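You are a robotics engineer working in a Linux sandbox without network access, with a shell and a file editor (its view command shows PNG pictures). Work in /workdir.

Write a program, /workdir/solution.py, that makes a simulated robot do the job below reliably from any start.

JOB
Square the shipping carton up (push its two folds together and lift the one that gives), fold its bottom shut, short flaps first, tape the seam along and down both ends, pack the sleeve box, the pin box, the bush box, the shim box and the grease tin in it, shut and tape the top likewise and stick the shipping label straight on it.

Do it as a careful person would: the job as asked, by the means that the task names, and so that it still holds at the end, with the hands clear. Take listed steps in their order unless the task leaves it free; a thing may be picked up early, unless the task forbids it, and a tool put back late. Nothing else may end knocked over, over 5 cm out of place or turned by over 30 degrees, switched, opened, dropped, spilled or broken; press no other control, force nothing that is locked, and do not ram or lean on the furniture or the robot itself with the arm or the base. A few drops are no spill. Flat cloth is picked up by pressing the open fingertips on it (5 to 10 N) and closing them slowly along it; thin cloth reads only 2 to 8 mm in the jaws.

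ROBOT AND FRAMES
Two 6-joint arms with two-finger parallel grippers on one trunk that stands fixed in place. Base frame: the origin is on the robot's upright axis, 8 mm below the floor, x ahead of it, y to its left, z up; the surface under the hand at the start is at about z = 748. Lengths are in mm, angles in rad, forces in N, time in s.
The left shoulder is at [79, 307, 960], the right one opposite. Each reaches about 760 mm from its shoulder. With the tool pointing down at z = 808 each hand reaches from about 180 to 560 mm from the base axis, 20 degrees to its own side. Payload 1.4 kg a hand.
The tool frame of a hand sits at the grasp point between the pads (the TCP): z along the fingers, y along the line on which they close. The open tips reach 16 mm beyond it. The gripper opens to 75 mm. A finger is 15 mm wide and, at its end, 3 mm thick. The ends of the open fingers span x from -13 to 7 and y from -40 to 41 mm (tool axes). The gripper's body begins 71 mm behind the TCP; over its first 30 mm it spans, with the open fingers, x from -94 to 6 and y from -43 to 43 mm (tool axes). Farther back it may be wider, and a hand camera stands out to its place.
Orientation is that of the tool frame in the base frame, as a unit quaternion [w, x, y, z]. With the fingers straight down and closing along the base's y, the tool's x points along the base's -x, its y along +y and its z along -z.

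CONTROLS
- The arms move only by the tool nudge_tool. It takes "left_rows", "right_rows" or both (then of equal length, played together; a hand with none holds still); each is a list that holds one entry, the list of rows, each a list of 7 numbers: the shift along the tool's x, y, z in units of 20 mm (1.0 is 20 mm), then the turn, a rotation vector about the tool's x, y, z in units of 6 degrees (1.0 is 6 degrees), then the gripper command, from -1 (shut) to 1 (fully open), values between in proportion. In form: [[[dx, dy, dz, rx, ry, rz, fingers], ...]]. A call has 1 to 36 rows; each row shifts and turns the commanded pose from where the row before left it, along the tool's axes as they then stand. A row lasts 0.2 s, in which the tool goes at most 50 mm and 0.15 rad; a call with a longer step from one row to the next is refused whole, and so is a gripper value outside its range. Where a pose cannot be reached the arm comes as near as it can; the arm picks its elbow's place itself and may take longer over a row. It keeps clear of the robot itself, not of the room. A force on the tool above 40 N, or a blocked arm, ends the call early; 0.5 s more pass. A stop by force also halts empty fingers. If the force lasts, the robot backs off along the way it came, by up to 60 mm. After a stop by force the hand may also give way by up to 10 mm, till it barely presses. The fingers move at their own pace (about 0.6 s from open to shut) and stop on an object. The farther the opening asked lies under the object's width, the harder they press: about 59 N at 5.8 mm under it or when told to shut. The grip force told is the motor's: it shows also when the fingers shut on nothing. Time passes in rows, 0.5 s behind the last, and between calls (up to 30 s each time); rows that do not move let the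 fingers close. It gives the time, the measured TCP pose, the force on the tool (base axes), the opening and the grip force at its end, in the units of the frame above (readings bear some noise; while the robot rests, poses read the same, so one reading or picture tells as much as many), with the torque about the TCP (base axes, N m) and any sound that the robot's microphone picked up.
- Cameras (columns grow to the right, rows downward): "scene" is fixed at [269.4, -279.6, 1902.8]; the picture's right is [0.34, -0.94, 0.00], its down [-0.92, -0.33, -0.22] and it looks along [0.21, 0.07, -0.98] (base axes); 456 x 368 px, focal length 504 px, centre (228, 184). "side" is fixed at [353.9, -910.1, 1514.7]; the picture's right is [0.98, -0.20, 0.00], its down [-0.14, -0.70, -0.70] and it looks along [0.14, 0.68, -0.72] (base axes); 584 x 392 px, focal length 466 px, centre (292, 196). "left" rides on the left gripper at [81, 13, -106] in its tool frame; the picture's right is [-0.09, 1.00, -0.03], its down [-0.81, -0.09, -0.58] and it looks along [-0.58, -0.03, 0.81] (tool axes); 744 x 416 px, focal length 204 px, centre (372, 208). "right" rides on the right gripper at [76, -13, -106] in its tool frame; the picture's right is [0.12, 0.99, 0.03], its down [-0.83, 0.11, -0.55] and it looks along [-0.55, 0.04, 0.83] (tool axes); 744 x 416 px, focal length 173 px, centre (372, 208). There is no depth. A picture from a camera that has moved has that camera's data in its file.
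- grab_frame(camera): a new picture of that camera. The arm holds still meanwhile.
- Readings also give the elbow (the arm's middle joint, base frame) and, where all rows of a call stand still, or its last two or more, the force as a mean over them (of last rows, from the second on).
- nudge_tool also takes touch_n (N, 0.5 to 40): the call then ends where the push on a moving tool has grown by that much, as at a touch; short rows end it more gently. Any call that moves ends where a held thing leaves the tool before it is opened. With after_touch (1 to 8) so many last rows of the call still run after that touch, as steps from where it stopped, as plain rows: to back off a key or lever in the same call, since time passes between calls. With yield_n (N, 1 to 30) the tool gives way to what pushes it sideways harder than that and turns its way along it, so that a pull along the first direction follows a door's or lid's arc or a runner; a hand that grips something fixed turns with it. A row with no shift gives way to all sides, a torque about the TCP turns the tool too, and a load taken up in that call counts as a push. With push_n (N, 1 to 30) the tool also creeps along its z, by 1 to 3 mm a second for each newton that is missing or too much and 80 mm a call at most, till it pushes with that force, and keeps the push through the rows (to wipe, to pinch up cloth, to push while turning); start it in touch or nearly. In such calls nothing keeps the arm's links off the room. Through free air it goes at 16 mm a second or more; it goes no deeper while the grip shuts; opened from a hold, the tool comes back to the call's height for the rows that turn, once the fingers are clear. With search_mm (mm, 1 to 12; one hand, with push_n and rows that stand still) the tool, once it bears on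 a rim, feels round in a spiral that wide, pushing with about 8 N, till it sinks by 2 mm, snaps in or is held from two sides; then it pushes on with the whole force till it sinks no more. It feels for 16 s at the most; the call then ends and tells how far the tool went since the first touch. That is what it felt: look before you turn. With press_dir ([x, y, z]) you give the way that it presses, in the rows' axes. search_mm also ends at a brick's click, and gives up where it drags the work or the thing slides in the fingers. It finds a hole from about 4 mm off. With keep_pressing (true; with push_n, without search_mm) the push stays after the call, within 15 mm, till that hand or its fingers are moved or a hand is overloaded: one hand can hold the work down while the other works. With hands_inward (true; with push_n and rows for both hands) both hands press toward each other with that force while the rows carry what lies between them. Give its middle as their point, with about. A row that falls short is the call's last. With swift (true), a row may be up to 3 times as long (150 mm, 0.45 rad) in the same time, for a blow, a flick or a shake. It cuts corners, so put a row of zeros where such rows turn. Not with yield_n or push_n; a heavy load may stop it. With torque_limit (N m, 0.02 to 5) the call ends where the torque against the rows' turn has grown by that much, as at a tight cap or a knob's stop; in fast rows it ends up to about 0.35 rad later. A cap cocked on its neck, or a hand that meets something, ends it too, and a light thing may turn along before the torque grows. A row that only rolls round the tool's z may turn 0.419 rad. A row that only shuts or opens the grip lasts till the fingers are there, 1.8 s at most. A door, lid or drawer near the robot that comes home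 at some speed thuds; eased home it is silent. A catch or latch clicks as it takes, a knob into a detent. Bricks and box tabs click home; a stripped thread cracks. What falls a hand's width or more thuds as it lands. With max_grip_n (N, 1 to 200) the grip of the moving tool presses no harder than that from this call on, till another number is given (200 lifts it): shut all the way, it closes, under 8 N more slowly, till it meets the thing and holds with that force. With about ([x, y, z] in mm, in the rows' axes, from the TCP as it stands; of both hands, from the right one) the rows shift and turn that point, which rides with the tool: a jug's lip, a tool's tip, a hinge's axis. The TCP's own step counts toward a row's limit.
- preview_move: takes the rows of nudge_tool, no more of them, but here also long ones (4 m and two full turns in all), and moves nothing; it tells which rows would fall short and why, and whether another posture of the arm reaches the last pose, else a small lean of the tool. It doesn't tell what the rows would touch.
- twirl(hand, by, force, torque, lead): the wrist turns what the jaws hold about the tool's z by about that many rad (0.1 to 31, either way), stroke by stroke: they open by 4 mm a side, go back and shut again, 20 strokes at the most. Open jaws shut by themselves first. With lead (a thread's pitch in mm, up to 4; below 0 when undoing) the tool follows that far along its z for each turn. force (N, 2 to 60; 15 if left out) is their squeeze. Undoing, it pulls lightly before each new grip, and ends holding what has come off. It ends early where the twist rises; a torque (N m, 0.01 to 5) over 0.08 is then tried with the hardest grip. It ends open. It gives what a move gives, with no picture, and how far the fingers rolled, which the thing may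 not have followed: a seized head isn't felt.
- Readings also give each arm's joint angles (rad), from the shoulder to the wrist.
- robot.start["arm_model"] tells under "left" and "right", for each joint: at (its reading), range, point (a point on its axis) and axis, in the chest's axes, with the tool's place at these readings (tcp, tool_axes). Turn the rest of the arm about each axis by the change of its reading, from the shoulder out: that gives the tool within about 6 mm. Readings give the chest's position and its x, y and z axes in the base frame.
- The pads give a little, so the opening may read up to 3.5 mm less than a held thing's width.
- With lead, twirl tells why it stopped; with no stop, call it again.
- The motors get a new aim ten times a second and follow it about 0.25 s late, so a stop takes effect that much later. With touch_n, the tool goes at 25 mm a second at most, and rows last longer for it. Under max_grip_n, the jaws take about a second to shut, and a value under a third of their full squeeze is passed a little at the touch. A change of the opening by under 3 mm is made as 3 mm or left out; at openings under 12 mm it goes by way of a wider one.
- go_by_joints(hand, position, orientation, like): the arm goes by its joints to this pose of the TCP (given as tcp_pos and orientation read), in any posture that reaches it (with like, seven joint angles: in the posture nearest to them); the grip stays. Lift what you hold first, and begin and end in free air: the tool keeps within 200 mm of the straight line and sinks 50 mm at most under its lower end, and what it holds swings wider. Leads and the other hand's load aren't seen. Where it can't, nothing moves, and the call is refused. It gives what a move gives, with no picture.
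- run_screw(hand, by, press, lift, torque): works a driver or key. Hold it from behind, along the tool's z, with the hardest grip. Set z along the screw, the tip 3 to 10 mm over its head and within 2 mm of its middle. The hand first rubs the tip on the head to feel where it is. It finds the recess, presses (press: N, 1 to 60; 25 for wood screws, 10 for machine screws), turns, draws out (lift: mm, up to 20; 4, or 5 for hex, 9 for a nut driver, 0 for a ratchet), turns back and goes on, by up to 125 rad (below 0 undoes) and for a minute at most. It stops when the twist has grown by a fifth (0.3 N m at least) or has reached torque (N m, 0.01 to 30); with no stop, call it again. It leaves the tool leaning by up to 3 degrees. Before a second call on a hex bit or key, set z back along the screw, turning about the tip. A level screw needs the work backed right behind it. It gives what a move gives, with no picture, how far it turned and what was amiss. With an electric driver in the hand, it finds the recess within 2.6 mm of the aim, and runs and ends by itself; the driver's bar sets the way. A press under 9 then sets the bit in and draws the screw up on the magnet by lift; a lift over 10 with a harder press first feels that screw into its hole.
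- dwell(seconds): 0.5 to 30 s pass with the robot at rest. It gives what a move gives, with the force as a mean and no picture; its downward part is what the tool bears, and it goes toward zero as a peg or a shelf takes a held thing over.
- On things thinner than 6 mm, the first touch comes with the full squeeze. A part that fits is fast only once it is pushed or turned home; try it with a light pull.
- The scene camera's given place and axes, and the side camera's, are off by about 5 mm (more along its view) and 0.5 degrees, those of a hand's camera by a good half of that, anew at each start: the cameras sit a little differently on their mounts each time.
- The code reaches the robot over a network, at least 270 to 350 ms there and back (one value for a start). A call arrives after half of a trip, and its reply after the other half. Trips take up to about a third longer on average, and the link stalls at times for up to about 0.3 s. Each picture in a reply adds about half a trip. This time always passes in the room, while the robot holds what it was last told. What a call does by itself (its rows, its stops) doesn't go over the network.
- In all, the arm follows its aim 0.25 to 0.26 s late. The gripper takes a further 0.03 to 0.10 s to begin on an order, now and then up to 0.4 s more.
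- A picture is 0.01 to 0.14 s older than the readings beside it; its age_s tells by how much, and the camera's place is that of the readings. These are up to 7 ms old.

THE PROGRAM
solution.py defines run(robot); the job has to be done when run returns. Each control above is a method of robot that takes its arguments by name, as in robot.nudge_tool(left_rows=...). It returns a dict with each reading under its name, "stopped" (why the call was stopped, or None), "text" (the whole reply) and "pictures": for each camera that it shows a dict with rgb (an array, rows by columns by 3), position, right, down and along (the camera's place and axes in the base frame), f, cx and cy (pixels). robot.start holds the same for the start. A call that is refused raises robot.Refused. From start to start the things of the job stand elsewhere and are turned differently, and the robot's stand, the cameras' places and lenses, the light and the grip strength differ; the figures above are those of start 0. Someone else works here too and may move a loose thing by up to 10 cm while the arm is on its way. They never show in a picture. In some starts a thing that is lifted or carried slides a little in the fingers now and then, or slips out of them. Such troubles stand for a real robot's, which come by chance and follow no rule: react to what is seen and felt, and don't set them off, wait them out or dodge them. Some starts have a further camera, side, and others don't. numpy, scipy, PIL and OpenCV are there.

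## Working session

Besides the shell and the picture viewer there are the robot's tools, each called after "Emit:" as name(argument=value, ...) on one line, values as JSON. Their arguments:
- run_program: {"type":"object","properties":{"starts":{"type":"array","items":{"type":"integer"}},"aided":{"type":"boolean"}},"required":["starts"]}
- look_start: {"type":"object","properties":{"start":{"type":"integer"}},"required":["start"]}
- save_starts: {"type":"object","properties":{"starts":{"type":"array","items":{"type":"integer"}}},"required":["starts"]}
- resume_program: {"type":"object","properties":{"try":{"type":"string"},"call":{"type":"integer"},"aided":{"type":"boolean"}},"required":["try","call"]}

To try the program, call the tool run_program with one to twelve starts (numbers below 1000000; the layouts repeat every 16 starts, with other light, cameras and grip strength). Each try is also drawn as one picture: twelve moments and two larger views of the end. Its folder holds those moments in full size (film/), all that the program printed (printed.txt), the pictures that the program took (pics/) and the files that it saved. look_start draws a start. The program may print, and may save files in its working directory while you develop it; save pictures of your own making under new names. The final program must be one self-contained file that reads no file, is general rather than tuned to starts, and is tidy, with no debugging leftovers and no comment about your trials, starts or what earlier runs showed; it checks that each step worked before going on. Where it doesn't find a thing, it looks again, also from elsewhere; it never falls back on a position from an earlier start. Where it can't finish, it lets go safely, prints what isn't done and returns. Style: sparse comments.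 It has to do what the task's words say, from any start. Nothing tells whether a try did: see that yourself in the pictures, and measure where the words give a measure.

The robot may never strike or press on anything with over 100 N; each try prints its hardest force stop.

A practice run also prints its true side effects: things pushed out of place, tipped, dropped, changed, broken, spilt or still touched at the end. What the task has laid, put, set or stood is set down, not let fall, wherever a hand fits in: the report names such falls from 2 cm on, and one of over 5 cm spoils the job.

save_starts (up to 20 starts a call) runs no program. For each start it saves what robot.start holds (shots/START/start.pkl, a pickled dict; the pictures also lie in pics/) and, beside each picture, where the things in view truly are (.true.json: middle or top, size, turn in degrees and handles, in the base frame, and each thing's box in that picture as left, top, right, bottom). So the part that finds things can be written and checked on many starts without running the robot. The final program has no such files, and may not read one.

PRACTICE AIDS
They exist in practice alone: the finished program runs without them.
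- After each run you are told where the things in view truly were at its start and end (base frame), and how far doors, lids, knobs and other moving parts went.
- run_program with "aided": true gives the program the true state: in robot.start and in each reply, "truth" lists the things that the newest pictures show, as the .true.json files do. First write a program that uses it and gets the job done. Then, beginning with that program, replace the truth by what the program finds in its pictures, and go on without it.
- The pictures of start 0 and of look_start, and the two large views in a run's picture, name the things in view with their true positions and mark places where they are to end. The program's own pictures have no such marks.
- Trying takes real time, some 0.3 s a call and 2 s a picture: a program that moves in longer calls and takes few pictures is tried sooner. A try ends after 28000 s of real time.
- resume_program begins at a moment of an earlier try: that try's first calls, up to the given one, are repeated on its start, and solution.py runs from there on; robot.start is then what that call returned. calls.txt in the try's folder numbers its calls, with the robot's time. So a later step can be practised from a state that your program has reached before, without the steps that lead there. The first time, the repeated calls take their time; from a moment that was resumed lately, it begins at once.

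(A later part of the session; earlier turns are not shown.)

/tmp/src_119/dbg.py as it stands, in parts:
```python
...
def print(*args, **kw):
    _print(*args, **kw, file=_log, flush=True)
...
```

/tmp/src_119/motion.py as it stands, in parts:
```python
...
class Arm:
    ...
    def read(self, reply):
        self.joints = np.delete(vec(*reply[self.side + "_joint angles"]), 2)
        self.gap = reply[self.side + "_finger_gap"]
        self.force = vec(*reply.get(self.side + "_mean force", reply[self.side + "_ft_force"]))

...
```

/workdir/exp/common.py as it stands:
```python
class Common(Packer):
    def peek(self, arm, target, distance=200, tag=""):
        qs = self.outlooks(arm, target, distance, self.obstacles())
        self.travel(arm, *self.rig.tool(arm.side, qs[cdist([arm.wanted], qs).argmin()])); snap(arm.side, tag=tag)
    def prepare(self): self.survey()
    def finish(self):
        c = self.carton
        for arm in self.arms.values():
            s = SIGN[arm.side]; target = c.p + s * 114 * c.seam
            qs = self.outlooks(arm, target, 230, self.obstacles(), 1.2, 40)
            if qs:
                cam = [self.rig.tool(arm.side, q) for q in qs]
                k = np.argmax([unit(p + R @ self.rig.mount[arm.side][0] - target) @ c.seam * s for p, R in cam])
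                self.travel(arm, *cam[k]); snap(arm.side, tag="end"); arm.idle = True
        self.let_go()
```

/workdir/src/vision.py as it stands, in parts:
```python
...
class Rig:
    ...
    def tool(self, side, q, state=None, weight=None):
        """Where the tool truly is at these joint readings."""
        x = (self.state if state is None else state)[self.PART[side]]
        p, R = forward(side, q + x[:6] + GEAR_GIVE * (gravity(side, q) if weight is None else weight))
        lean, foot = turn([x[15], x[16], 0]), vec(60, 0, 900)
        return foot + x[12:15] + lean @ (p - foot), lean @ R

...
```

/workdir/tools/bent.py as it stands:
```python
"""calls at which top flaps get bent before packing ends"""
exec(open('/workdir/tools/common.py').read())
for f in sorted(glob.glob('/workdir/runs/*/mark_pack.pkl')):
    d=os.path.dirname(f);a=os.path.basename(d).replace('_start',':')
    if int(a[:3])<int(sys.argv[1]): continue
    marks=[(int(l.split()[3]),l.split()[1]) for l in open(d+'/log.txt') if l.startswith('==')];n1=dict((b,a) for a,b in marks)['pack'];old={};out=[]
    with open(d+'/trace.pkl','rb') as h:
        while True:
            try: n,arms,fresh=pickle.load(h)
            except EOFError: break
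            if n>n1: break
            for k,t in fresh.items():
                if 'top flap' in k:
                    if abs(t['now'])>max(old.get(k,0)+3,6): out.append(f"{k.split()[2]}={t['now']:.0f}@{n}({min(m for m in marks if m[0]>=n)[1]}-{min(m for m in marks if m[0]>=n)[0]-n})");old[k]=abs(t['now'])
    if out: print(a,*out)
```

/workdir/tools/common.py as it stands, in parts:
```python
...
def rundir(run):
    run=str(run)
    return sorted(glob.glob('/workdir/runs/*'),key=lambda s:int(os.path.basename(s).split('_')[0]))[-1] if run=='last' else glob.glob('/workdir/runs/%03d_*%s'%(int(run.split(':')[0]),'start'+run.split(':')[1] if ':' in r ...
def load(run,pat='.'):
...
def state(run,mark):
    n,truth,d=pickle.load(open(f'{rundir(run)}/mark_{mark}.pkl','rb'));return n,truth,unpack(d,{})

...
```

Emit:
run_program(starts=[242,243,244,245,246,247], aided=true)

```text
start 242: the program ran to its end; ended at 1699 s after 761 calls; force stops 0; side effects: none; picture: runs/120_start242/film.png
truly, at the start (base frame, mm): shipping carton middle [452.0, -118.0, 738.0], turned -111.0 degrees; sleeve box middle [364.0, 115.0, 750.0], turned -141.0 degrees; shipping carton inside top [413.0, -103.0, 815.0], turned -111.0 degrees; pin box middle [502.0, 46.0, 750.0], turned 117.0 degrees; bush box middle [391.0, 256.0, 752.0], turned -5.0 degrees; shim box middle [544.0, 218.0, 749.0], turned 162.0 degrees; grease tin middle [460.0, 213.0, 752.0], turned -175.0 degrees; shipping label middle [599.0, 92.0, 811.0], turned -94.0 degrees; shipping carton front bottom flap middle [372.0, -87.0, 738.0], turned to 0.0 degrees (shut 90.0, open 0.0); shipping carton left bottom flap middle [388.0, -55.0, 744.0], turned to 0.0 degrees (shut 90.0, open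 0.0); shipping carton back bottom flap middle [317.0, -226.0, 747.0], turned to 0.0 degrees (shut 90.0, open 0.0); shipping carton left wall middle [465.0, -85.0, 744.0], turned to 2.0 degrees (shut 90.0, open 0.0); shipping carton right bottom flap middle [308.0, -260.0, 740.0], turned to -0.0 degrees (shut 90.0, open 0.0); shipping carton back wall middle [397.0, -258.0, 747.0], turned to 178.0 degrees (shut 90.0, open 0.0); shipping carton right wall middle [384.0, -291.0, 740.0], turned to 2.0 degrees (shut 90.0, open 0.0); shipping carton left top flap middle [542.0, -115.0, 744.0], turned to 0.0 degrees (shut 90.0, open 0.0)
truly, at the end (base frame, mm): shipping carton middle [514.0, -167.0, 786.0], turned -51.0 degrees; sleeve box middle [422.0, -179.0, 757.0], turned -50.0 degrees; shipping carton inside top [454.0, -216.0, 744.0], turned -51.0 degrees; pin box middle [484.0, -256.0, 757.0], turned 130.0 degrees; shim box middle [493.0, -268.0, 783.0], turned 131.0 degrees; grease tin middle [453.0, -219.0, 786.0], turned -17.0 degrees; shipping label middle [483.0, -191.0, 836.0], turned -140.0 degrees; shipping carton back top flap middle [423.0, -239.0, 834.0], turned to 90.1 degrees (shut 90.0, open 0.0); shipping carton back wall middle [394.0, -264.0, 786.0], turned to 89.4 degrees (shut 90.0, open 0.0); red tape gun middle [444.0, -552.0, 765.0], turned 53.0 degrees; shipping carton right top flap middle [501.0, -272.0, 830.0], turned to 90.0 degrees (shut 90.0, open 0.0); shipping carton left top flap middle [406.0, -159.0, 830.0], turned to 90.0 degrees (shut 90.0, open 0.0); shipping carton right wall middle [524.0, -302.0, 786.0], turned to 90.6 degrees (shut 90.0, open 0.0); shipping carton back bottom flap middle [423.0, -239.0, 738.0], turned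 to 90.0 degrees (shut 90.0, open 0.0); shipping carton front top flap middle [484.0, -192.0, 834.0], turned to 90.3 degrees (shut 90.0, open 0.0); shipping carton right bottom flap middle [501.0, -272.0, 742.0], turned to 89.7 degrees (shut 90.0, open 0.0)
truly, parts that move: shipping carton front bottom flap turns from 90 (shut) to 0 (open) degrees: 0 at the start, 0 to 90.3 on the way, 90 at the end; shipping carton left bottom flap turns from 90 (shut) to 0 (open) degrees: 0 at the start, 0 to 147.6 on the way, 89.7 at the end; shipping carton back bottom flap turns from 90 (shut) to 0 (open) degrees: 0 at the start, -2.2 to 90.3 on the way, 90 at the end; shipping carton left wall turns from 90 (shut) to 0 (open) degrees: 2 at the start, 2 to 92.4 on the way, 90.6 at the end; shipping carton right bottom flap turns from 90 (shut) to 0 (open) degrees: -0 at the start, -0 to 151.9 on the way, 89.7 at the end; shipping carton back wall turns from 90 (shut) to 0 (open) degrees: 178 at the start, 45 to 178 on the way, 89.4 at the end; shipping carton right wall turns from 90 (shut) to 0 (open) degrees: 2 at the start, 2 to 135 on the way, 90.6 at the end; shipping carton left top flap turns from 90 (shut) to 0 (open) degrees: 0 at the start, -0.7 to 106 on the way, 90 at the end

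start 243: the program ran to its end; ended at 780 s after 356 calls; force stops 0; side effects: order carton is still touched; order carton back bottom is still touched; picture: runs/120_start243/film.png
truly, at the start (base frame, mm): shipping carton middle [473.0, -289.0, 747.0], turned -96.0 degrees; sleeve box middle [374.0, -108.0, 758.0], turned 51.0 degrees; shipping carton inside top [432.0, -285.0, 824.0], turned -96.0 degrees; pin box middle [400.0, 45.0, 758.0], turned 171.0 degrees; bush box middle [559.0, 116.0, 760.0], turned -34.0 degrees; shim box middle [371.0, 155.0, 757.0], turned -122.0 degrees; grease tin middle [493.0, 13.0, 760.0], turned -44.0 degrees; shipping label middle [621.0, -55.0, 820.0], turned -68.0 degrees; shipping carton left bottom flap middle [395.0, -246.0, 753.0], turned to 0.0 degrees (shut 90.0, open 0.0); shipping carton front bottom flap middle [388.0, -280.0, 747.0], turned to 0.0 degrees (shut 90.0, open 0.0); shipping carton left wall middle [477.0, -254.0, 753.0], turned to 2.0 degrees (shut 90.0, open 0.0); shipping carton back bottom flap middle [373.0, -429.0, 756.0], turned to 0.0 degrees (shut 90.0, open 0.0); shipping carton back wall middle [459.0, -438.0, 756.0], turned to 178.0 degrees (shut 90.0, open 0.0); shipping carton left top flap middle [559.0, -262.0, 753.0], turned to 0.0 degrees (shut 90.0, open 0.0); shipping carton front top flap middle [559.0, -297.0, 747.0], turned to 0.0 degrees (shut 90.0, open 0.0); shipping carton back top flap middle [545.0, -447.0, 756.0], turned to 0.0 degrees (shut 90.0, open 0.0)
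truly, at the end (base frame, mm): shipping carton middle [245.0, -270.0, 1114.0], turned -35.0 degrees; sleeve box middle [392.0, 247.0, 758.0], turned 71.0 degrees; shipping carton inside top [280.0, -192.0, 1099.0], turned -35.0 degrees; pin box middle [526.0, 276.0, 758.0], turned 147.0 degrees; bush box middle [559.0, 116.0, 760.0], turned -34.0 degrees; shim box middle [371.0, 155.0, 757.0], turned -122.0 degrees; grease tin middle [482.0, 207.0, 760.0], turned -16.0 degrees; shipping label middle [621.0, -55.0, 820.0], turned -68.0 degrees; shipping carton back bottom flap middle [311.0, -99.0, 1083.0], turned to -19.9 degrees (shut 90.0, open 0.0); shipping carton front bottom flap middle [304.0, -225.0, 1135.0], turned to 52.6 degrees (shut 90.0, open 0.0); shipping carton right bottom flap middle [321.0, -219.0, 1049.0], turned to 88.8 degrees (shut 90.0, open 0.0); shipping carton left bottom flap middle [240.0, -159.0, 1157.0], turned to 88.3 degrees (shut 90.0, open 0.0); shipping carton back wall middle [241.0, -132.0, 1048.0], turned to 87.6 degrees (shut 90.0, open 0.0); shipping carton right wall middle [304.0, -244.0, 998.0], turned to 92.4 degrees (shut 90.0, open 0.0); shipping carton front top flap middle [173.0, -292.0, 1072.0], turned to 1.2 degrees (shut 90.0, open 0.0); shipping carton left wall middle [181.0, -158.0, 1164.0], turned to 92.4 degrees (shut 90.0, open 0.0)
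truly, parts that move: shipping carton left bottom flap turns from 90 (shut) to 0 (open) degrees: 0 at the start, -0.1 to 148.3 on the way, 88.3 at the end; shipping carton front bottom flap turns from 90 (shut) to 0 (open) degrees: 0 at the start, 0 to 90.3 on the way, 52.6 at the end; shipping carton left wall turns from 90 (shut) to 0 (open) degrees: 2 at the start, 2 to 135 on the way, 92.4 at the end; shipping carton back bottom flap turns from 90 (shut) to 0 (open) degrees: 0 at the start, -24 to 90.3 on the way, -19.9 at the end; shipping carton back wall turns from 90 (shut) to 0 (open) degrees: 178 at the start, 45 to 178 on the way, 87.6 at the end; shipping carton left top flap turns from 90 (shut) to 0 (open) degrees: 0 at the start, 0 to 1.4 on the way, 1.3 at the end; shipping carton front top flap turns from 90 (shut) to 0 (open) degrees: 0 at the start, 0 to 2.2 on the way, 1.2 at the end; shipping carton back top flap turns from 90 (shut) to 0 (open) degrees: 0 at the start, 0 to 2.3 on the way, 1.8 at the end

start 244: the program ran to its end; ended at 1874 s after 887 calls; force stops 0; side effects: none; picture: runs/120_start244/film.png
truly, at the start (base frame, mm): shipping carton middle [514.0, -278.0, 736.0], turned -103.0 degrees; sleeve box middle [499.0, -81.0, 749.0], turned -20.0 degrees; shipping carton inside top [473.0, -268.0, 812.0], turned -103.0 degrees; pin box middle [578.0, 187.0, 749.0], turned 3.0 degrees; bush box middle [423.0, 118.0, 751.0], turned -154.0 degrees; shim box middle [528.0, 56.0, 748.0], turned 34.0 degrees; grease tin middle [566.0, -31.0, 749.0], turned 101.0 degrees; shipping label middle [689.0, 29.0, 809.0], turned -90.0 degrees; shipping carton left bottom flap middle [442.0, -225.0, 742.0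], turned to 0.0 degrees (shut 90.0, open 0.0); shipping carton front bottom flap middle [430.0, -258.0, 736.0], turned to 0.0 degrees (shut 90.0, open 0.0); shipping carton left wall middle [523.0, -244.0, 742.0], turned to 2.0 degrees (shut 90.0, open 0.0); shipping carton back bottom flap middle [396.0, -404.0, 745.0], turned to 0.0 degrees (shut 90.0, open 0.0); shipping carton right bottom flap middle [391.0, -439.0, 738.0], turned to -0.0 degrees (shut 90.0, open 0.0); shipping carton back wall middle [480.0, -424.0, 745.0], turned to 178.0 degrees (shut 90.0, open 0.0); shipping carton left top flap middle [603.0, -263.0, 742.0], turned to 0.0 degrees (shut 90.0, open 0.0); shipping carton front top flap middle [598.0, -298.0, 736.0], turned to 0.0 degrees (shut 90.0, open 0.0)
truly, at the end (base frame, mm): shipping carton middle [540.0, -164.0, 784.0], turned -50.0 degrees; sleeve box middle [448.0, -172.0, 756.0], turned 132.0 degrees; shipping carton inside top [481.0, -213.0, 742.0], turned -50.0 degrees; pin box middle [516.0, -253.0, 756.0], turned -47.0 degrees; bush box middle [442.0, -164.0, 788.0], turned 132.0 degrees; shim box middle [519.0, -269.0, 785.0], turned -49.0 degrees; grease tin middle [480.0, -218.0, 786.0], turned -161.0 degrees; shipping label middle [504.0, -199.0, 834.0], turned -138.0 degrees; shipping carton back wall middle [421.0, -261.0, 784.0], turned to 89.5 degrees (shut 90.0, open 0.0); shipping carton back top flap middle [450.0, -237.0, 832.0], turned to 90.1 degrees (shut 90.0, open 0.0); shipping carton right top flap middle [528.0, -269.0, 828.0], turned to 90.0 degrees (shut 90.0, open 0.0); shipping carton left top flap middle [433.0, -156.0, 828.0], turned to 90.0 degrees (shut 90.0, open 0.0); shipping carton back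 bottom flap middle [450.0, -237.0, 736.0], turned to 90.0 degrees (shut 90.0, open 0.0); shipping carton right wall middle [552.0, -299.0, 784.0], turned to 90.5 degrees (shut 90.0, open 0.0); shipping carton front top flap middle [511.0, -188.0, 832.0], turned to 90.3 degrees (shut 90.0, open 0.0); shipping carton right bottom flap middle [528.0, -269.0, 739.0], turned to 89.7 degrees (shut 90.0, open 0.0)
truly, parts that move: shipping carton left bottom flap turns from 90 (shut) to 0 (open) degrees: 0 at the start, 0 to 148.8 on the way, 89.7 at the end; shipping carton front bottom flap turns from 90 (shut) to 0 (open) degrees: 0 at the start, 0 to 90.3 on the way, 90 at the end; shipping carton left wall turns from 90 (shut) to 0 (open) degrees: 2 at the start, 2 to 92.4 on the way, 90.5 at the end; shipping carton back bottom flap turns from 90 (shut) to 0 (open) degrees: 0 at the start, -1.4 to 90.3 on the way, 90 at the end; shipping carton right bottom flap turns from 90 (shut) to 0 (open) degrees: -0 at the start, -0 to 149.7 on the way, 89.7 at the end; shipping carton back wall turns from 90 (shut) to 0 (open) degrees: 178 at the start, 45 to 178 on the way, 89.5 at the end; shipping carton left top flap turns from 90 (shut) to 0 (open) degrees: 0 at the start, -0.9 to 105.7 on the way, 90 at the end; shipping carton front top flap turns from 90 (shut) to 0 (open) degrees: 0 at the start, -1.8 to 90.3 on the way, 90.3 at the end

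start 245: the program ran to its end; ended at 1824 s after 804 calls; force stops 0; side effects: none; picture: runs/120_start245/film.png
truly, at the start (base frame, mm): shipping carton middle [347.0, -76.0, 751.0], turned -85.0 degrees; sleeve box middle [289.0, 115.0, 764.0], turned -4.0 degrees; shipping carton inside top [305.0, -80.0, 828.0], turned -85.0 degrees; pin box middle [309.0, 198.0, 764.0], turned 24.0 degrees; bush box middle [371.0, 390.0, 766.0], turned 45.0 degrees; shim box middle [406.0, 299.0, 762.0], turned -170.0 degrees; grease tin middle [262.0, 263.0, 764.0], turned -141.0 degrees; shipping label middle [432.0, 133.0, 824.0], turned -79.0 degrees; shipping carton left bottom flap middle [262.0, -48.0, 757.0], turned to 0.0 degrees (shut 90.0, open 0.0); shipping carton front bottom flap middle [261.0, -84.0, 751.0], turned to 0.0 degrees (shut 90.0, open 0.0); shipping carton left wall middle [344.0, -41.0, 757.0], turned to 2.0 degrees (shut 90.0, open 0.0); label feeder middle [457.0, 138.0, 787.0], turned -79.0 degrees; shipping carton left top flap middle [426.0, -34.0, 757.0], turned to 0.0 degrees (shut 90.0, open 0.0); shipping carton front top flap middle [433.0, -69.0, 751.0], turned to 0.0 degrees (shut 90.0, open 0.0); shipping carton back bottom flap middle [274.0, -233.0, 760.0], turned to 0.0 degrees (shut 90.0, open 0.0); shipping carton back wall middle [360.0, -226.0, 760.0], turned to 178.0 degrees (shut 90.0, open 0.0)
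truly, at the end (base frame, mm): shipping carton middle [503.0, -165.0, 799.0], turned -51.0 degrees; sleeve box middle [412.0, -177.0, 771.0], turned -50.0 degrees; shipping carton inside top [444.0, -214.0, 757.0], turned -51.0 degrees; pin box middle [476.0, -256.0, 771.0], turned -50.0 degrees; shim box middle [486.0, -266.0, 798.0], turned -50.0 degrees; grease tin middle [443.0, -217.0, 800.0], turned -168.0 degrees; shipping label middle [489.0, -176.0, 849.0], turned -141.0 degrees; shipping carton back top flap middle [414.0, -239.0, 847.0], turned to 90.1 degrees (shut 90.0, open 0.0); shipping carton back wall middle [384.0, -263.0, 799.0], turned to 89.9 degrees (shut 90.0, open 0.0); shipping carton right top flap middle [491.0, -271.0, 843.0], turned to 90.0 degrees (shut 90.0, open 0.0); shipping carton left top flap middle [397.0, -157.0, 843.0], turned to 90.0 degrees (shut 90.0, open 0.0); shipping carton right wall middle [515.0, -301.0, 799.0], turned to 90.1 degrees (shut 90.0, open 0.0); shipping carton back bottom flap middle [414.0, -239.0, 751.0], turned to 90.0 degrees (shut 90.0, open 0.0); shipping carton front top flap middle [474.0, -190.0, 847.0], turned to 90.3 degrees (shut 90.0, open 0.0); shipping carton right bottom flap middle [491.0, -271.0, 755.0], turned to 89.7 degrees (shut 90.0, open 0.0); red tape gun middle [537.0, -468.0, 778.0], turned -29.0 degrees
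truly, parts that move: shipping carton left bottom flap turns from 90 (shut) to 0 (open) degrees: 0 at the start, -0.8 to 151.9 on the way, 89.7 at the end; shipping carton front bottom flap turns from 90 (shut) to 0 (open) degrees: 0 at the start, 0 to 90.3 on the way, 90 at the end; shipping carton left wall turns from 90 (shut) to 0 (open) degrees: 2 at the start, 2 to 92.4 on the way, 90.1 at the end; shipping carton left top flap turns from 90 (shut) to 0 (open) degrees: 0 at the start, -0.7 to 103.8 on the way, 90 at the end; shipping carton front top flap turns from 90 (shut) to 0 (open) degrees: 0 at the start, -0.3 to 90.3 on the way, 90.3 at the end; shipping carton back bottom flap turns from 90 (shut) to 0 (open) degrees: 0 at the start, -3.9 to 90.4 on the way, 90 at the end; shipping carton back wall turns from 90 (shut) to 0 (open) degrees: 178 at the start, 45 to 178 on the way, 89.9 at the end; shipping carton right bottom flap turns from 90 (shut) to 0 (open) degrees: -0 at the start, -2.7 to 150.9 on the way, 89.7 at the end

start 246: the program ran to its end; ended at 1801 s after 804 calls; force stops 0; side effects: none; picture: runs/120_start246/film.png
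truly, at the start (base frame, mm): shipping carton middle [510.0, -92.0, 750.0], turned -80.0 degrees; sleeve box middle [406.0, 142.0, 762.0], turned -83.0 degrees; shipping carton inside top [469.0, -99.0, 826.0], turned -80.0 degrees; pin box middle [507.0, 183.0, 762.0], turned 64.0 degrees; bush box middle [390.0, 277.0, 764.0], turned 160.0 degrees; shim box middle [563.0, 117.0, 761.0], turned 174.0 degrees; grease tin middle [547.0, 291.0, 763.0], turned 33.0 degrees; shipping label middle [667.0, 138.0, 823.0], turned -92.0 degrees; shipping carton left bottom flap middle [423.0, -72.0, 756.0], turned to 0.0 degrees (shut 90.0, open 0.0); shipping carton front bottom flap middle [426.0, -107.0, 750.0], turned to 0.0 degrees (shut 90.0, open 0.0); shipping carton left wall middle [504.0, -57.0, 756.0], turned to 2.0 degrees (shut 90.0, open 0.0); shipping carton back bottom flap middle [453.0, -255.0, 759.0], turned to 0.0 degrees (shut 90.0, open 0.0); shipping carton back wall middle [538.0, -239.0, 759.0], turned to 178.0 degrees (shut 90.0, open 0.0); shipping carton left top flap middle [585.0, -42.0, 756.0], turned to 0.0 degrees (shut 90.0, open 0.0); shipping carton front top flap middle [595.0, -76.0, 750.0], turned to 0.0 degrees (shut 90.0, open 0.0); shipping carton back top flap middle [623.0, -223.0, 759.0], turned to 0.0 degrees (shut 90.0, open 0.0)
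truly, at the end (base frame, mm): shipping carton middle [528.0, -162.0, 798.0], turned -50.0 degrees; sleeve box middle [438.0, -171.0, 769.0], turned -50.0 degrees; shipping carton inside top [468.0, -211.0, 756.0], turned -50.0 degrees; pin box middle [501.0, -254.0, 769.0], turned -49.0 degrees; bush box middle [428.0, -163.0, 800.0], turned -50.0 degrees; shim box middle [511.0, -266.0, 797.0], turned 130.0 degrees; grease tin middle [465.0, -216.0, 799.0], turned -180.0 degrees; shipping label middle [498.0, -189.0, 848.0], turned -140.0 degrees; shipping carton back top flap middle [439.0, -236.0, 846.0], turned to 90.1 degrees (shut 90.0, open 0.0); shipping carton back wall middle [410.0, -260.0, 798.0], turned to 90.3 degrees (shut 90.0, open 0.0); shipping carton right top flap middle [515.0, -268.0, 842.0], turned to 90.0 degrees (shut 90.0, open 0.0); shipping carton left top flap middle [422.0, -154.0, 842.0], turned to 90.0 degrees (shut 90.0, open 0.0); shipping carton back bottom flap middle [439.0, -236.0, 750.0], turned to 90.0 degrees (shut 90.0, open 0.0); shipping carton front top flap middle [498.0, -186.0, 846.0], turned to 90.3 degrees (shut 90.0, open 0.0); red tape gun middle [533.0, -491.0, 777.0], turned -20.0 degrees; shipping carton left wall middle [397.0, -125.0, 798.0], turned to 89.7 degrees (shut 90.0, open 0.0)
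truly, parts that move: shipping carton left bottom flap turns from 90 (shut) to 0 (open) degrees: 0 at the start, 0 to 147.2 on the way, 89.7 at the end; shipping carton front bottom flap turns from 90 (shut) to 0 (open) degrees: 0 at the start, 0 to 90.3 on the way, 90 at the end; shipping carton left wall turns from 90 (shut) to 0 (open) degrees: 2 at the start, 2 to 135 on the way, 89.7 at the end; shipping carton back bottom flap turns from 90 (shut) to 0 (open) degrees: 0 at the start, -1.8 to 90.3 on the way, 90 at the end; shipping carton back wall turns from 90 (shut) to 0 (open) degrees: 178 at the start, 45 to 178 on the way, 90.3 at the end; shipping carton left top flap turns from 90 (shut) to 0 (open) degrees: 0 at the start, -1.2 to 109.1 on the way, 90 at the end; shipping carton front top flap turns from 90 (shut) to 0 (open) degrees: 0 at the start, -1.1 to 90.3 on the way, 90.3 at the end; shipping carton back top flap turns from 90 (shut) to 0 (open) degrees: 0 at the start, 0 to 90.3 on the way, 90.1 at the end

start 247: the program ran to its end; ended at 1644 s after 707 calls; force stops 0; side effects: none; picture: runs/120_start247/film.png
truly, at the start (base frame, mm): shipping carton middle [420.0, -171.0, 732.0], turned -89.0 degrees; sleeve box middle [406.0, 61.0, 744.0], turned -161.0 degrees; shipping carton inside top [378.0, -172.0, 809.0], turned -89.0 degrees; pin box middle [397.0, 159.0, 744.0], turned -80.0 degrees; bush box middle [484.0, 234.0, 746.0], turned 162.0 degrees; shim box middle [304.0, 177.0, 743.0], turned -47.0 degrees; grease tin middle [305.0, 94.0, 746.0], turned 114.0 degrees; shipping label middle [575.0, 121.0, 806.0], turned -85.0 degrees; shipping carton left bottom flap middle [337.0, -137.0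, 739.0], turned to 0.0 degrees (shut 90.0, open 0.0); shipping carton front bottom flap middle [333.0, -173.0, 732.0], turned to 0.0 degrees (shut 90.0, open 0.0); shipping carton left wall middle [419.0, -136.0, 739.0], turned to 2.0 degrees (shut 90.0, open 0.0); shipping carton left top flap middle [502.0, -135.0, 739.0], turned to 0.0 degrees (shut 90.0, open 0.0); label feeder middle [601.0, 123.0, 768.0], turned -85.0 degrees; shipping carton front top flap middle [506.0, -170.0, 732.0], turned to 0.0 degrees (shut 90.0, open 0.0); shipping carton back bottom flap middle [335.0, -322.0, 741.0], turned to 0.0 degrees (shut 90.0, open 0.0); shipping carton back wall middle [422.0, -321.0, 741.0], turned to 178.0 degrees (shut 90.0, open 0.0)
truly, at the end (base frame, mm): shipping carton middle [499.0, -156.0, 780.0], turned -50.0 degrees; sleeve box middle [410.0, -175.0, 751.0], turned -52.0 degrees; shipping carton inside top [440.0, -205.0, 738.0], turned -50.0 degrees; pin box middle [473.0, -244.0, 751.0], turned -52.0 degrees; bush box middle [398.0, -157.0, 780.0], turned 128.0 degrees; shim box middle [482.0, -257.0, 777.0], turned 128.0 degrees; grease tin middle [440.0, -207.0, 780.0], turned 62.0 degrees; shipping label middle [466.0, -184.0, 830.0], turned -140.0 degrees; shipping carton back top flap middle [411.0, -231.0, 828.0], turned to 90.1 degrees (shut 90.0, open 0.0); shipping carton back wall middle [382.0, -256.0, 780.0], turned to 90.7 degrees (shut 90.0, open 0.0); shipping carton right top flap middle [488.0, -262.0, 825.0], turned to 90.0 degrees (shut 90.0, open 0.0); red tape gun middle [430.0, -536.0, 759.0], turned -36.0 degrees; shipping carton left top flap middle [393.0, -149.0, 825.0], turned to 90.0 degrees (shut 90.0, open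 0.0); shipping carton back bottom flap middle [411.0, -231.0, 732.0], turned to 90.0 degrees (shut 90.0, open 0.0); shipping carton front top flap middle [469.0, -180.0, 828.0], turned to 90.3 degrees (shut 90.0, open 0.0); shipping carton left wall middle [368.0, -120.0, 780.0], turned to 89.3 degrees (shut 90.0, open 0.0)
truly, parts that move: shipping carton left bottom flap turns from 90 (shut) to 0 (open) degrees: 0 at the start, -0.4 to 155.3 on the way, 89.7 at the end; shipping carton front bottom flap turns from 90 (shut) to 0 (open) degrees: 0 at the start, -1.3 to 90.4 on the way, 90 at the end; shipping carton left wall turns from 90 (shut) to 0 (open) degrees: 2 at the start, 2 to 135 on the way, 89.3 at the end; shipping carton left top flap turns from 90 (shut) to 0 (open) degrees: 0 at the start, -0.2 to 106.3 on the way, 90 at the end; shipping carton front top flap turns from 90 (shut) to 0 (open) degrees: 0 at the start, -0.3 to 90.3 on the way, 90.3 at the end; shipping carton back bottom flap turns from 90 (shut) to 0 (open) degrees: 0 at the start, -2 to 90.4 on the way, 90 at the end; shipping carton back wall turns from 90 (shut) to 0 (open) degrees: 178 at the start, 45 to 178 on the way, 90.7 at the end; shipping carton back top flap turns from 90 (shut) to 0 (open) degrees: 0 at the start, -0.3 to 90.3 on the way, 90.1 at the end
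```

```bash
cd /workdir; for d in runs/120_*; do echo == $d; grep -E 'MISSED|FAIL|SHORT|STOP|ASTRAY|^label' $d/log.txt | cut -c1-130; done; python3 tools/drops.py 120 | tail -1; python3 tools/bent.py 120; sed -n '/== shut/,$p' runs/120_start243/log.txt | cut -c1-170 | head -50
```

```text
== runs/120_start242
STOP 381 stopped in row 5 (right hand): the held thing left the tool; the commanded pose is now the measured one
MISSED the pin box has slipped out of the fingers
STOP 423 stopped in row 25 (left hand): the held thing left the tool; the commanded pose is now the measured one
MISSED the grease tin has slipped out of the fingers
STOP 445 stopped in row 19 (left hand): the held thing left the tool; the commanded pose is now the measured one
MISSED the grease tin has slipped out of the fingers
label 0.76 [   5.2    1.5 -100. ] -0.3
== runs/120_start243
STOP 291 stopped in row 7 (right hand): the held thing left the tool; the commanded pose is now the measured one
MISSED the tape gun has slipped out of the fingers
MISSED the roller has left the carton
FAIL seal_bottom ['seal_bottom:2325', 'repeat:1365', 'seal:2313', 'watch:1357'] Failure('the carton is not to be made out')
== runs/120_start244
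STOP 746 stopped in row 6 (right hand): the held thing left the tool; the commanded pose is now the measured one
MISSED the tape gun has slipped out of the fingers
label 0.82 [ -6.1  -2.9 -99.9] -3.0
== runs/120_start245
MISSED the sleeve box has moved
STOP 514 stopped in row 6 (left hand): the held thing left the tool; the commanded pose is now the measured one
MISSED the bush box has slipped out of the fingers
label 0.88 [ 25.6   0.2 -99.9] 0.1
== runs/120_start246
MISSED the shim box has moved
label 0.8 [  3.6  -1.1 -99.9] 0.2
== runs/120_start247
label 0.75 [  1.6   1.  -99.9] 0.1
bush  5 along across fall moved tilt: mean [-2.1  0.6  0.   0.3  0. ] sd [2.7 1.4 0.  0.4 0. ] max [6.5 1.9 0.  0.9 0. ]
120:247 front=6@338(turn_over-9)
== shut call 240 t 523 
move the carton [76.7  0.  10.8 50.3 33.4  0.   0.2] 0.62 
w=89.2 in [467, -267, 915, -47] tilt 90 [-0.3 -4.2  9.6] [-3.1  2.6 -2.7]
watch [ 450.4 -279.   872.2] [-1.6  2.5] 0.6 89.1 [50. 89. 51. 88.] [0.78, 0.75, 0.74] w=89.2 in [465, -265, 911, -47] tilt 90
move the tape gun [  34.4 -149.5    0.1  -46.    36.9 -110.5  180. ] 0.89 
  hover 0.48 [ 0.9 -1.8  0. ]
  down [-1.5  1.7 -4.2]
  took -0.1 [ 2.8 -1.6 -1.2] [27.3 13.5 22.2] tilt 1
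  seat [-5.2 -8.9 -1.1] 0.36
  put [ 1.4 -0.5  0.2]
take the tape gun [180.] 1.0 
  hover 0.64 [4.3 2.1 0. ]
  down [-1.1  0.3 -1.2]
  took -0.1 [ 0.5  1.2 -1.7] [-23.6  21.5  23.9] tilt 0
tape the seam [ 61.6  20.   61.3  48.5  48.7 -39.5  68.  -40. ] 0.96 
  raised 24311 0.0 [1.2 1.3 2.2] [-23.5  21.8  24.5] tilt 0
STOP 291 stopped in row 7 (right hand): the held thing left the tool; the commanded pose is now the measured one
MISSED the tape gun has slipped out of the fingers
  guesses [[0.27, 0.02], [0.46, 0.55], [0.29, 0.02], [0.33, 0.06], [0.29, 0.25], [0.32, 0.03]]
  tape gun [ 395.9 -668.1 -101.6] 0.46 0.55 1.000
take the tape gun [180.] 0.31 0.31 1r J6 | 0.31 0r J6 | 3.22 1r ball[-82, 40, -62]@[369, -511, 802]
  hover 0.65 [0.5 1.2 0. ]
  down [-1.9  1.1 -2.9]
  took -0.1 [ 1.1 -0.3 -2.6] [-22.6  25.1  22.7] tilt 0
tape the seam [ 61.6  20.   61.3  48.5  48.7 -39.5  68.  -40. ] 0.96 
  raised 25561 0.0 [ 3.3 -1.4  2.6] [-21.6  25.1  24. ] tilt 1
  seat [-0.4  1.7  3.6] 0.54
  on [-110.3  -56.4   -0.1]  in [437, -274, 911, -36] tilt 90 []
  (-126, -10) [-110.3   -8.1    0.7]  in [437, -274, 911, -36] tilt 90 ['heard: rip']
  over [-101.4   25.6    4.9]  in [437, -275, 911, -36] tilt 90 []
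  top [-99.7   6.7   3.9]  in [436, -275, 911, -36] tilt 90 []
  (-80, 12) [-99.2   4.9   3. ]  in [436, -275, 911, -36] tilt 90 []
  (-45, 12) [-99.9   4.7  -2.4]  in [435, -276, 911, -36] tilt 90 []
  (0, 12) [ 65.9 -31.5 -34. ]  in [390, -250, 933, -71] tilt 106 []
MISSED the roller has left the carton
move the tape gun [ 29.6  17.7  -0.   25.9 -22.5 -23.9] 0.91 
  seat [-0.1 -0.8  0.2] 0.62
  put [ 1.  -2.5  4.7]
watch [ 306.3 -408.7  872.2] [-144.1 -129.6] -47.7 88.1 [50. 89. 51. 88.] [0.04, 0.16] w=92.4 in [329, -242, 1008, -34] tilt 114
watch [ 288.  -270.6  872.2] [-162.5    8.4] -26.0 87.8 [50. 89. 51. 88.] [0.05, 0.16] w=92.4 in [280, -192, 1099, -35] tilt 118
FAIL seal_bottom ['seal_bottom:2325', 'repeat:1365', 'seal:2313', 'watch:1357'] Failure('the carton is not to be made out')
== fail call 356 t 779 (thud).(snap)
```

View /workdir/runs/120_start243/film.png

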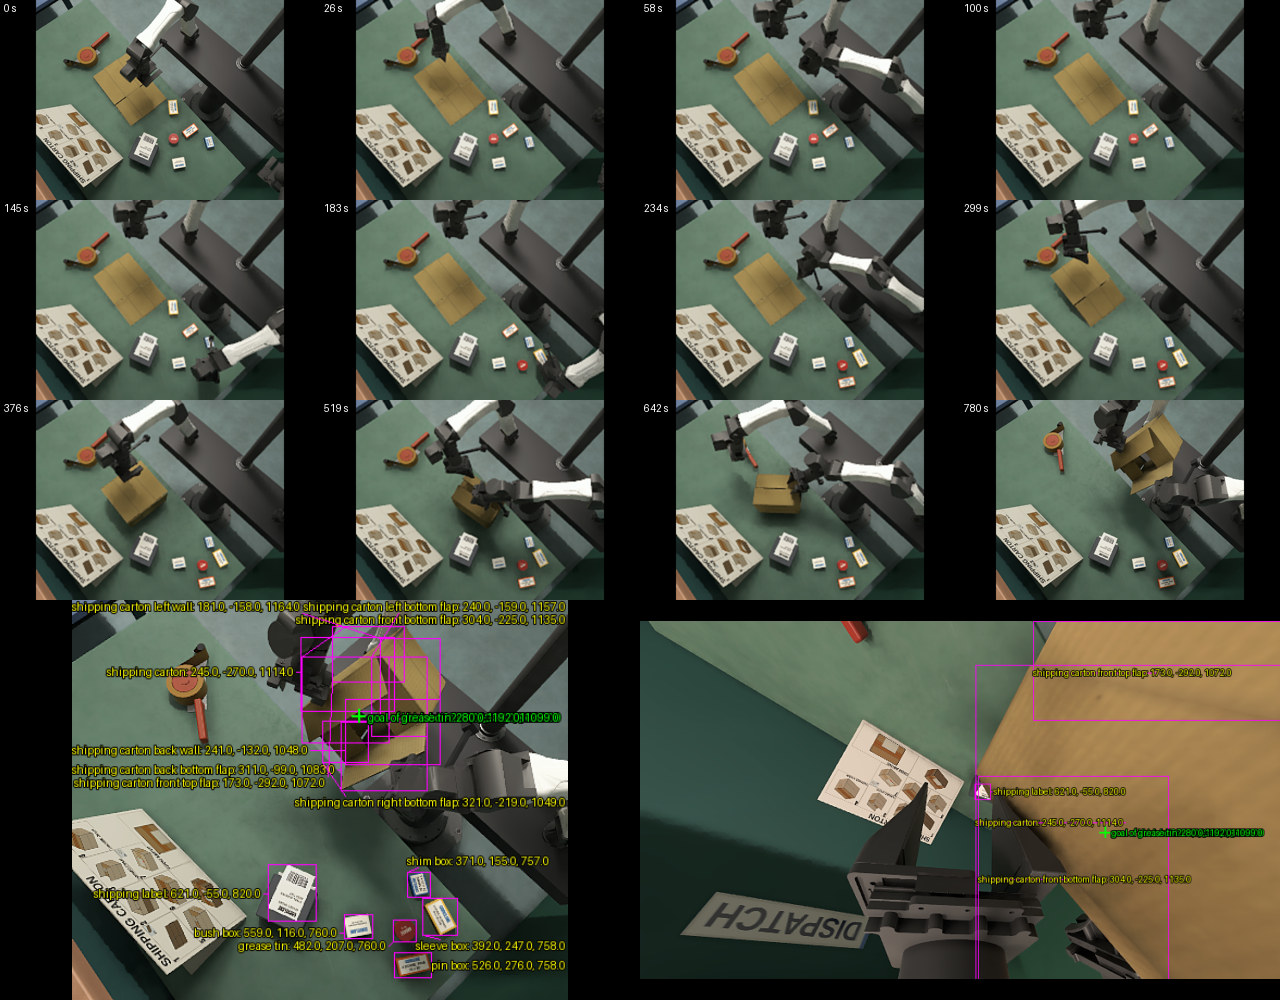

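```bash
cd /workdir && python3 - <<'EOF'
exec(open('/workdir/tools/common.py').read())
np.set_printoptions(precision=2)
for a,lo,hi in (('120:243',318,345),):
    J=state(a,'shut')[2];f=open(rundir(a)+'/trace.pkl','rb')
    while True:
        try: n,arms,tr=pickle.load(f)
        except EOFError: break
        if lo<=n<=hi:
            q,w,push,gap=arms['right'];p=J.rig.tool('right',q)[0];ql,wl=arms['left'][:2];pl=J.rig.tool('left',ql)[0]
            g=tr.get('red tape gun')
            print(n,(q-w)*100//1,np.round(p-J.rig.tool('right',w)[0]),np.round(push),'L',np.round(pl-J.rig.tool('left',wl)[0]),[round(tr[k]['now']) for k in tr if k.endswith(('front bottom flap','back bottom flap'))],g and (g['centre'],g.get('tilt')))
EOF
grep -h -A4 '^  over' runs/1[12]?_*/log.txt | grep -E 'over|\(-45' | cut -c1-32 | tail -24 | paste - - - -
```

```text
318 [ 0.  0.  0. -2. -1.  0.] [ 1. -0. -3.] [0. 0. 0.] L [-4.  9. -5.] [57, 67] ([426.0, -651.0, 793.0], 0)
319 [ 0. -1. -1. -1. -1.  0.] [ 3. -1.  3.] [0. 0. 0.] L [-4.  9. -5.] [57, 67] ([429.0, -653.0, 855.0], 1)
321 [-1.  1. -3.  1. -2.  0.] [1. 0. 3.] [0. 0. 0.] L [-4.  9. -5.] [57, 67] ([611.0, -417.0, 1012.0], 90)
323 [-1.  1. -1.  0. -1. -1.] [ 0. -1. -4.] [0. 0. 0.] L [-4.  9. -5.] [57, 67] ([598.0, -408.0, 1002.0], 86)
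324 [-1. -1.  1.  0.  0. -2.] [-2. -0. -4.] [0. 0. 0.] L [-4.  9. -5.] [57, 67] ([595.0, -407.0, 1002.0], 85)
325 [ 0. -1.  1. -1.  0. -1.] [-0.  1. -3.] [0. 0. 0.] L [-4.  9. -5.] [57, 67] ([597.0, -406.0, 1003.0], 86)
326 [ 0. -1.  0. -2.  0. -1.] [ 1.  0. -1.] [0. 0. 0.] L [-4.  9. -5.] [57, 67] ([599.0, -407.0, 1008.0], 86)
327 [ 0.  0.  0.  2. -1.  1.] [-2.  7. -8.] [-3.  4. -0.] L [-4.  9. -5.] [57, 68] ([590.0, -395.0, 1000.0], 86)
328 [ 0. -1. -1.  2. -1.  2.] [-4.  7. -0.] [-3.  4. -0.] L [-5.  9. -5.] [57, 68] ([590.0, -394.0, 1050.0], 86)
329 [-1.  0. -1. -5.  1. -2.] [ 9. -9.  4.] [0. 0. 0.] L [-5.  9. -5.] [57, 68] ([560.0, -364.0, 1088.0], 87)
330 [-1.  0. -1. -5.  1. -3.] [ 9. -8.  4.] [0. 0. 0.] L [-5.  9. -5.] [57, 68] ([560.0, -363.0, 1088.0], 87)
331 [-1. -1.  0. -5.  1. -3.] [ 7. -6.  5.] [0. 0. 0.] L [-5.  9. -5.] [57, 68] ([559.0, -361.0, 1090.0], 87)
332 [ 0. -1. -1. -4.  1. -3.] [ 7. -4. 10.] [0. 0. 0.] L [-5.  9. -5.] [57, 68] ([559.0, -359.0, 1095.0], 87)
333 [ 0. -1. -1. -5.  1. -3.] [ 7. -4.  7.] [0. 0. 0.] L [-5.  9. -5.] [57, 68] ([559.0, -359.0, 1095.0], 87)
334 [ 0.  0.  1. -6.  1. -4.] [ 8. -4. -4.] [ 0.  0. -6.] L [-5.  9. -4.] [57, 68] ([560.0, -358.0, 1075.0], 87)
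335 [ 0.  0.  1. -5.  1. -4.] [ 8. -4. -3.] [ 0.  0. -6.] L [-5.  9. -4.] [57, 68] ([559.0, -359.0, 1074.0], 86)
336 [ -2.   4.   1. -12.   7.  -9.] [ 27. -27.  -6.] [ 0.  0. -6.] L [-5.  8. -5.] [57, 68] ([539.0, -342.0, 1076.0], 87)
337 [-1.  0.  1. -6.  6. -3.] [ 10. -15.  -4.] [ 0.  0. -6.] L [-1.  4.  4.] [49, 53] ([519.0, -327.0, 1076.0], 87)
338 [1. 0. 3. 7. 0. 5.] [-15.   9. -24.] [ 0.  0. -6.] L [11. -1. 16.] [-15, 52] ([485.0, -295.0, 1050.0], 83)
339 [-1.  3.  2.  8.  0.  2.] [ -9.  -4. -39.] [ 0.  0. -6.] L [-0. -4. 18.] [-19, 38] ([418.0, -232.0, 1036.0], 80)
340 [-1.  3.  2.  8.  0.  2.] [ -9.  -4. -39.] [ 0.  0. -6.] L [-0. -4. 18.] [-19, 38] ([418.0, -232.0, 1036.0], 80)
341 [ 0. -1.  2. -1.  0.  1.] [-2.  1. -9.] [0. 0. 0.] L [ 6. -1. 16.] [-16, 42] ([430.0, -226.0, 1067.0], 86)
342 [-1.  0. -1.  1. -1. -2.] [-2.  1. -3.] [0. 0. 0.] L [ 7. -1. 16.] [-15, 42] ([440.0, -674.0, 807.0], 3)
344 [-1. -1.  0. -1. -1. -2.] [ 1. -1.  0.] [0. 0. 0.] L [ 7. -1. 16.] [-15, 42] ([443.0, -676.0, 782.0], 3)
345 [-1. -1. -1.  0.  0. -2.] [ 1. -3.  6.] [0. 0. 0.] L [ 7. -1. 16.] [-15, 42] ([444.0, -677.0, 776.0], 3)
  over [-75.3  22.2   1.5]  in [	  (-45, 12) [-52.4  10.6   0.5] 	  over [-76.4  20.    0.6]  in [	  (-45, 12) [-52.6   8.8   1.3] 
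  over [-74.1  22.1   1.7]  in [	  (-45, 12) [-49.7   8.4  -0.1] 	  over [-101.4   25.6    4.9]  i	  (-45, 12) [-99.9   4.7  -2.4] 
  over [-76.7  16.8  -0.2]  in [	  (-45, 12) [-52.    8.   -1.2] 	  over [-76.3  21.7   0.6]  in [	  (-45, 12) [-52.7   8.5  -0.4] 
  over [-73.3  21.8   0.4]  in [	  (-45, 12) [-54.    9.7   1.4] 	  over [-74.4  21.1   0.2]  in [	  (-45, 12) [-51.9   5.   -1. ] 
  over [-75.   19.1   2.3]  in [	  (-45, 12) [-50.8   7.9  -1.7] 	  over [-74.6  22.1  -0.5]  in [	  (-45, 12) [-52.5  11.    1.1] 
  over [-78.4  20.9  -0.1]  in [	  (-45, 12) [-53.6   9.1   1.2] 	  over [-74.1  20.7   0.3]  in [	  (-45, 12) [-52.1   7.1  -1.4] 
```

```bash
cd /workdir && sed -n 1,216p src/motion.py
```

```text
TIP = vec(2, 0, 15.5)
FINGER_EDGE = TIP, EY
NO_PUSH = np.zeros(3)
MOST_STRAIN = 0.37


class Arm:
    """One arm's wanted pose, and the command that gets the soft joints there against friction and load."""

    idle, edge, load = False, FINGER_EDGE, None

    def __init__(self, side, rig, reply):
        self.side, self.rig = side, rig
        self.read(reply)
        self.opening = self.gap
        self.unload()
        self.relax()

    @property
    def aim(self):
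        return self.rig.tool(self.side, self.wanted)

    @property
    def p(self):
        return self.rig.tool(self.side, self.joints)[0]

    @property
    def R(self):
        return self.rig.tool(self.side, self.joints)[1]

    @property
    def tip(self):
        return self.p + self.R @ self.edge[0]

    def read(self, reply):
        self.joints = np.delete(vec(*reply[self.side + "_joint angles"]), 2)
        self.gap = reply[self.side + "_finger_gap"]
        self.force = vec(*reply.get(self.side + "_mean force", reply[self.side + "_ft_force"]))

    def unload(self):
        self.load, self.burden, self.carried = None, (0.0, np.zeros(3)), np.zeros((0, 4))

    def relax(self):
        self.push = np.zeros(3)
        self.wanted = self.command = self.joints
        self.lead = np.zeros(6)

    def friction(self):
        load = np.abs(gravity(self.side, self.wanted))
        return (vec(5, 4, 4, 7, 7, 9) + vec(0, 1.9, 1.7, 5, 22, 0) * load) / 1000

    def step(self, p, R, opening, push):
        q = self.rig.posture(self.side, p, R)
        band = np.maximum(self.friction(), np.abs(self.lead) - 0.3 * np.abs(q - self.wanted))
        self.lead = np.clip(self.lead + 5 * (q - self.wanted), -band, band)
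        ahead = WRIST_DELAY * (q - self.wanted)
        self.wanted, self.opening, self.push, self.idle = q, opening, push, False
        strain = self.strain(q, R, push)
        strain /= max(1, np.abs(strain).max() / MOST_STRAIN)
        return np.r_[np.clip(q + ahead + self.lead + strain, *(LIMITS + (0.02, -0.02)).T), opening]

    def strain(self, q, R, push):
        weight, centre = self.burden
        wrench = np.r_[push + weight * EZ, cross(R @ centre, weight * EZ) + cross(R @ self.edge[0], push)]
        return wrench @ jacobian(self.side, q) / 1000 * (1 / STIFFNESS + GEAR_GIVE)

    def relief(self):
        """The share of the load's weight that the arm does not bear."""
        strain = self.strain(self.wanted, self.aim[1], NO_PUSH)
        return (self.joints - self.wanted) @ strain / (strain @ strain)

    def correct(self):
        miss = self.wanted - self.joints
        lead = np.where(miss * self.lead > 0, self.lead + miss, 0.7 * np.sign(miss) * self.friction())
        lead = np.sign(miss) * np.clip(np.abs(lead), 0.7 * self.friction(), 3 * self.friction() + 0.01)
        self.lead = np.where(np.abs(miss) > vec(2, 2, 2, 4, 4, 10) / 1000, lead, self.lead)

    def row(self, order):
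        (p, R), (p2, R2) = forward(self.side, self.command), forward(self.side, order)
        return [*(R.T @ (p2 - p) / 20).tolist(), *(turn_of(R.T @ R2) / (6 * DEG)).tolist(),
                float(np.clip(order[6] / 37.5 - 1, -1, 1))]


class Body:
    def __init__(self, robot):
        self.robot, self.last, self.heard = robot, robot.start, []
        self.rig = Rig(robot.start)
        self.arms = {side: Arm(side, self.rig, robot.start) for side in SIGN}
        self.left, self.right = self.arms["left"], self.arms["right"]

    def play(self, tracks, **options):
        """Plays equally long lists of (position, rotation, opening, push); gives the reason of a stop."""
        arms = [self.arms[side] for side in tracks]
        rows = []
        for steps in zip(*tracks.values()):
            orders = [arm.step(*step) for arm, step in zip(arms, steps)]
            whole = np.array([arm.row(order) for arm, order in zip(arms, orders)])
            size = np.linalg.norm(whole[:, :6].reshape(-1, 2, 3), axis=2) / (2.35, 1.35)
            for remaining in range(1 + int(size.max()), 0, -1):
                rows.append([])
                for arm, order in zip(arms, orders):
                    part = np.r_[arm.command + (order[:6] - arm.command) / remaining, order[6]]
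                    rows[-1].append(arm.row(part))
                    arm.command = part[:6]
        for first in range(0, len(rows), 36):
            batch = zip(*rows[first:first + 36])
            self.last = self.robot.nudge_tool(**{side + "_rows": [list(own)] for side, own in zip(tracks, batch)},
                                              **options)
            self.heard += re.findall(r"\b(?:rip|snap)\b", self.last["text"])
            for arm in self.arms.values():
                arm.read(self.last)
            stop = self.last["stopped"] or "out of reach" * ("out of reach" in self.last["text"])
            if stop:
                self.anchor()
            for arm in self.arms.values():
                if arm.load and arm.gap < arm.load.width - 9:
                    raise Missed(f"the {arm.load.name} has slipped out of the fingers")
            if stop:
                return stop

    def anchor(self):
        """Makes the commands known again: they drift over many rows, and are lost where a call is cut short."""
        for arm in self.arms.values():
            arm.relax()
            p, R = forward(arm.side, arm.command)
            quaternion = np.roll(Rotation.from_matrix(R).as_quat(), 1)
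            with contextlib.suppress(self.robot.Refused):
                arm.read(self.robot.go_by_joints(hand=arm.side, position=p.tolist(), orientation=quaternion.tolist(),
                                                 like=np.insert(arm.command, 2, 0).tolist()))

    def move(self, speed=150, spin=0.6, rest=0, **request):
        """Goes straight through the waypoints given as left= and right=; see at()."""
        paths = {side: request.pop(side) for side in SIGN if side in request}
        paths = {side: [path] if isinstance(path, tuple) else path for side, path in paths.items()}
        tracks = {side: [] for side in paths}
        here = {side: (*self.arms[side].aim, self.arms[side].opening, self.arms[side].push) for side in paths}
        for k in range(max(map(len, paths.values()))):
            goal = {side: [old if new is None else new
                           for old, new in zip(here[side], at(*path[min(k, len(path) - 1)]))]
                    for side, path in paths.items()}
            twist = {side: turn_of(here[side][1].T @ goal[side][1]) for side in paths}
            seconds = max(max(np.linalg.norm(goal[s][0] - here[s][0]) / speed, np.linalg.norm(twist[s]) / spin,
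                              np.linalg.norm(goal[s][3] - here[s][3]) / 20) for s in paths)
            count = max(1, math.ceil(seconds / 0.2 - 1e-6))
            for side in paths:
                (p, R, _, push), (p2, _, opening, push2) = here[side], goal[side]
                tracks[side] += [(p + t * (p2 - p), R @ turn(t * twist[side]), opening, push + t * (push2 - push))
                                 for t in np.arange(1, count + 1) / count]
            here = goal
        return self.play({side: track + track[-1:] * rest for side, track in tracks.items()}, **request)

    def go(self, arm, *path, **options):
        return self.move(**{arm.side: list(path)}, **options)

    def both(self, path, **options):
        return self.move(**{side: [poses[side] for poses in path] for side in SIGN}, **options)

    def grip(self, arm, opening, **options):
        return self.go(arm, at(opening=opening), **options)

    def release(self, arm, opening):
        """Opens the fingers once the arm is slack, so that it does not spring."""
        for _ in range(2):
            if np.linalg.norm(arm.p - arm.aim[0]) > 7:
                self.go(arm, at(arm.p, arm.R), speed=60, rest=1)
        self.grip(arm, opening, max_grip_n=200)

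    def settle(self, *arms, within=1.5, tries=4):
        for _ in range(tries):
            arms = [arm for arm in arms if np.linalg.norm(arm.p - arm.aim[0]) > within]
            if not arms:
                break
            for arm in arms:
                arm.correct()
            self.move(rest=1, **{arm.side: at() for arm in arms})

    def swing(self, **paths):
        """Goes through free air by these waypoints, with evenly turning joints."""
        tracks = {}
        for side, path in paths.items():
            q, opening, track = self.arms[side].wanted, self.arms[side].opening, []
            for point in [path] if isinstance(path, tuple) else path:
                p, R, new, _ = at(*point)
                opening = opening if new is None else new
                change = self.rig.posture(side, p, R) - q
                twists = np.array([jacobian(side, q + t * change) @ change for t in (0, 0.5, 1)])
                count = 1 + int((np.linalg.norm(twists.reshape(3, 2, 3), axis=2) / (44, 0.13)).max())
                track += [(*self.rig.tool(side, q + t * change), opening, np.zeros(3))
                          for t in np.arange(1, count + 1) / count]
                q = q + change
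            tracks[side] = track
        count = max(map(len, tracks.values())) + 2
        return self.play({side: track + track[-1:] * (count - len(track)) for side, track in tracks.items()})


def at(p=None, R=None, opening=None, push=None):
    """A waypoint: pose, opening (mm) and the force (N) to exert there. What is left out stays as it is."""
    return p, R, opening, push


def hand(ahead, tilt=0.0, lean=0.0, roll=0.0):
    """The tool pointing down, rolled, leant to the left and then tilted toward the level direction ahead (degrees)."""
    slanted = frame(EZ, ahead) @ turn(-tilt * DEG * EY) @ turn(lean * DEG * EX)
    return slanted @ turn(math.pi * EY) @ turn(roll * DEG * EZ)


def tip_at(point, R, opening=0, tip=TIP):
    return point - R @ tip, R, opening


def shifted(pose, shift):
    return (pose[0] + shift, *pose[1:])


def level(heading):
    return vec(math.cos(heading * DEG), math.sin(heading * DEG), 0)
```

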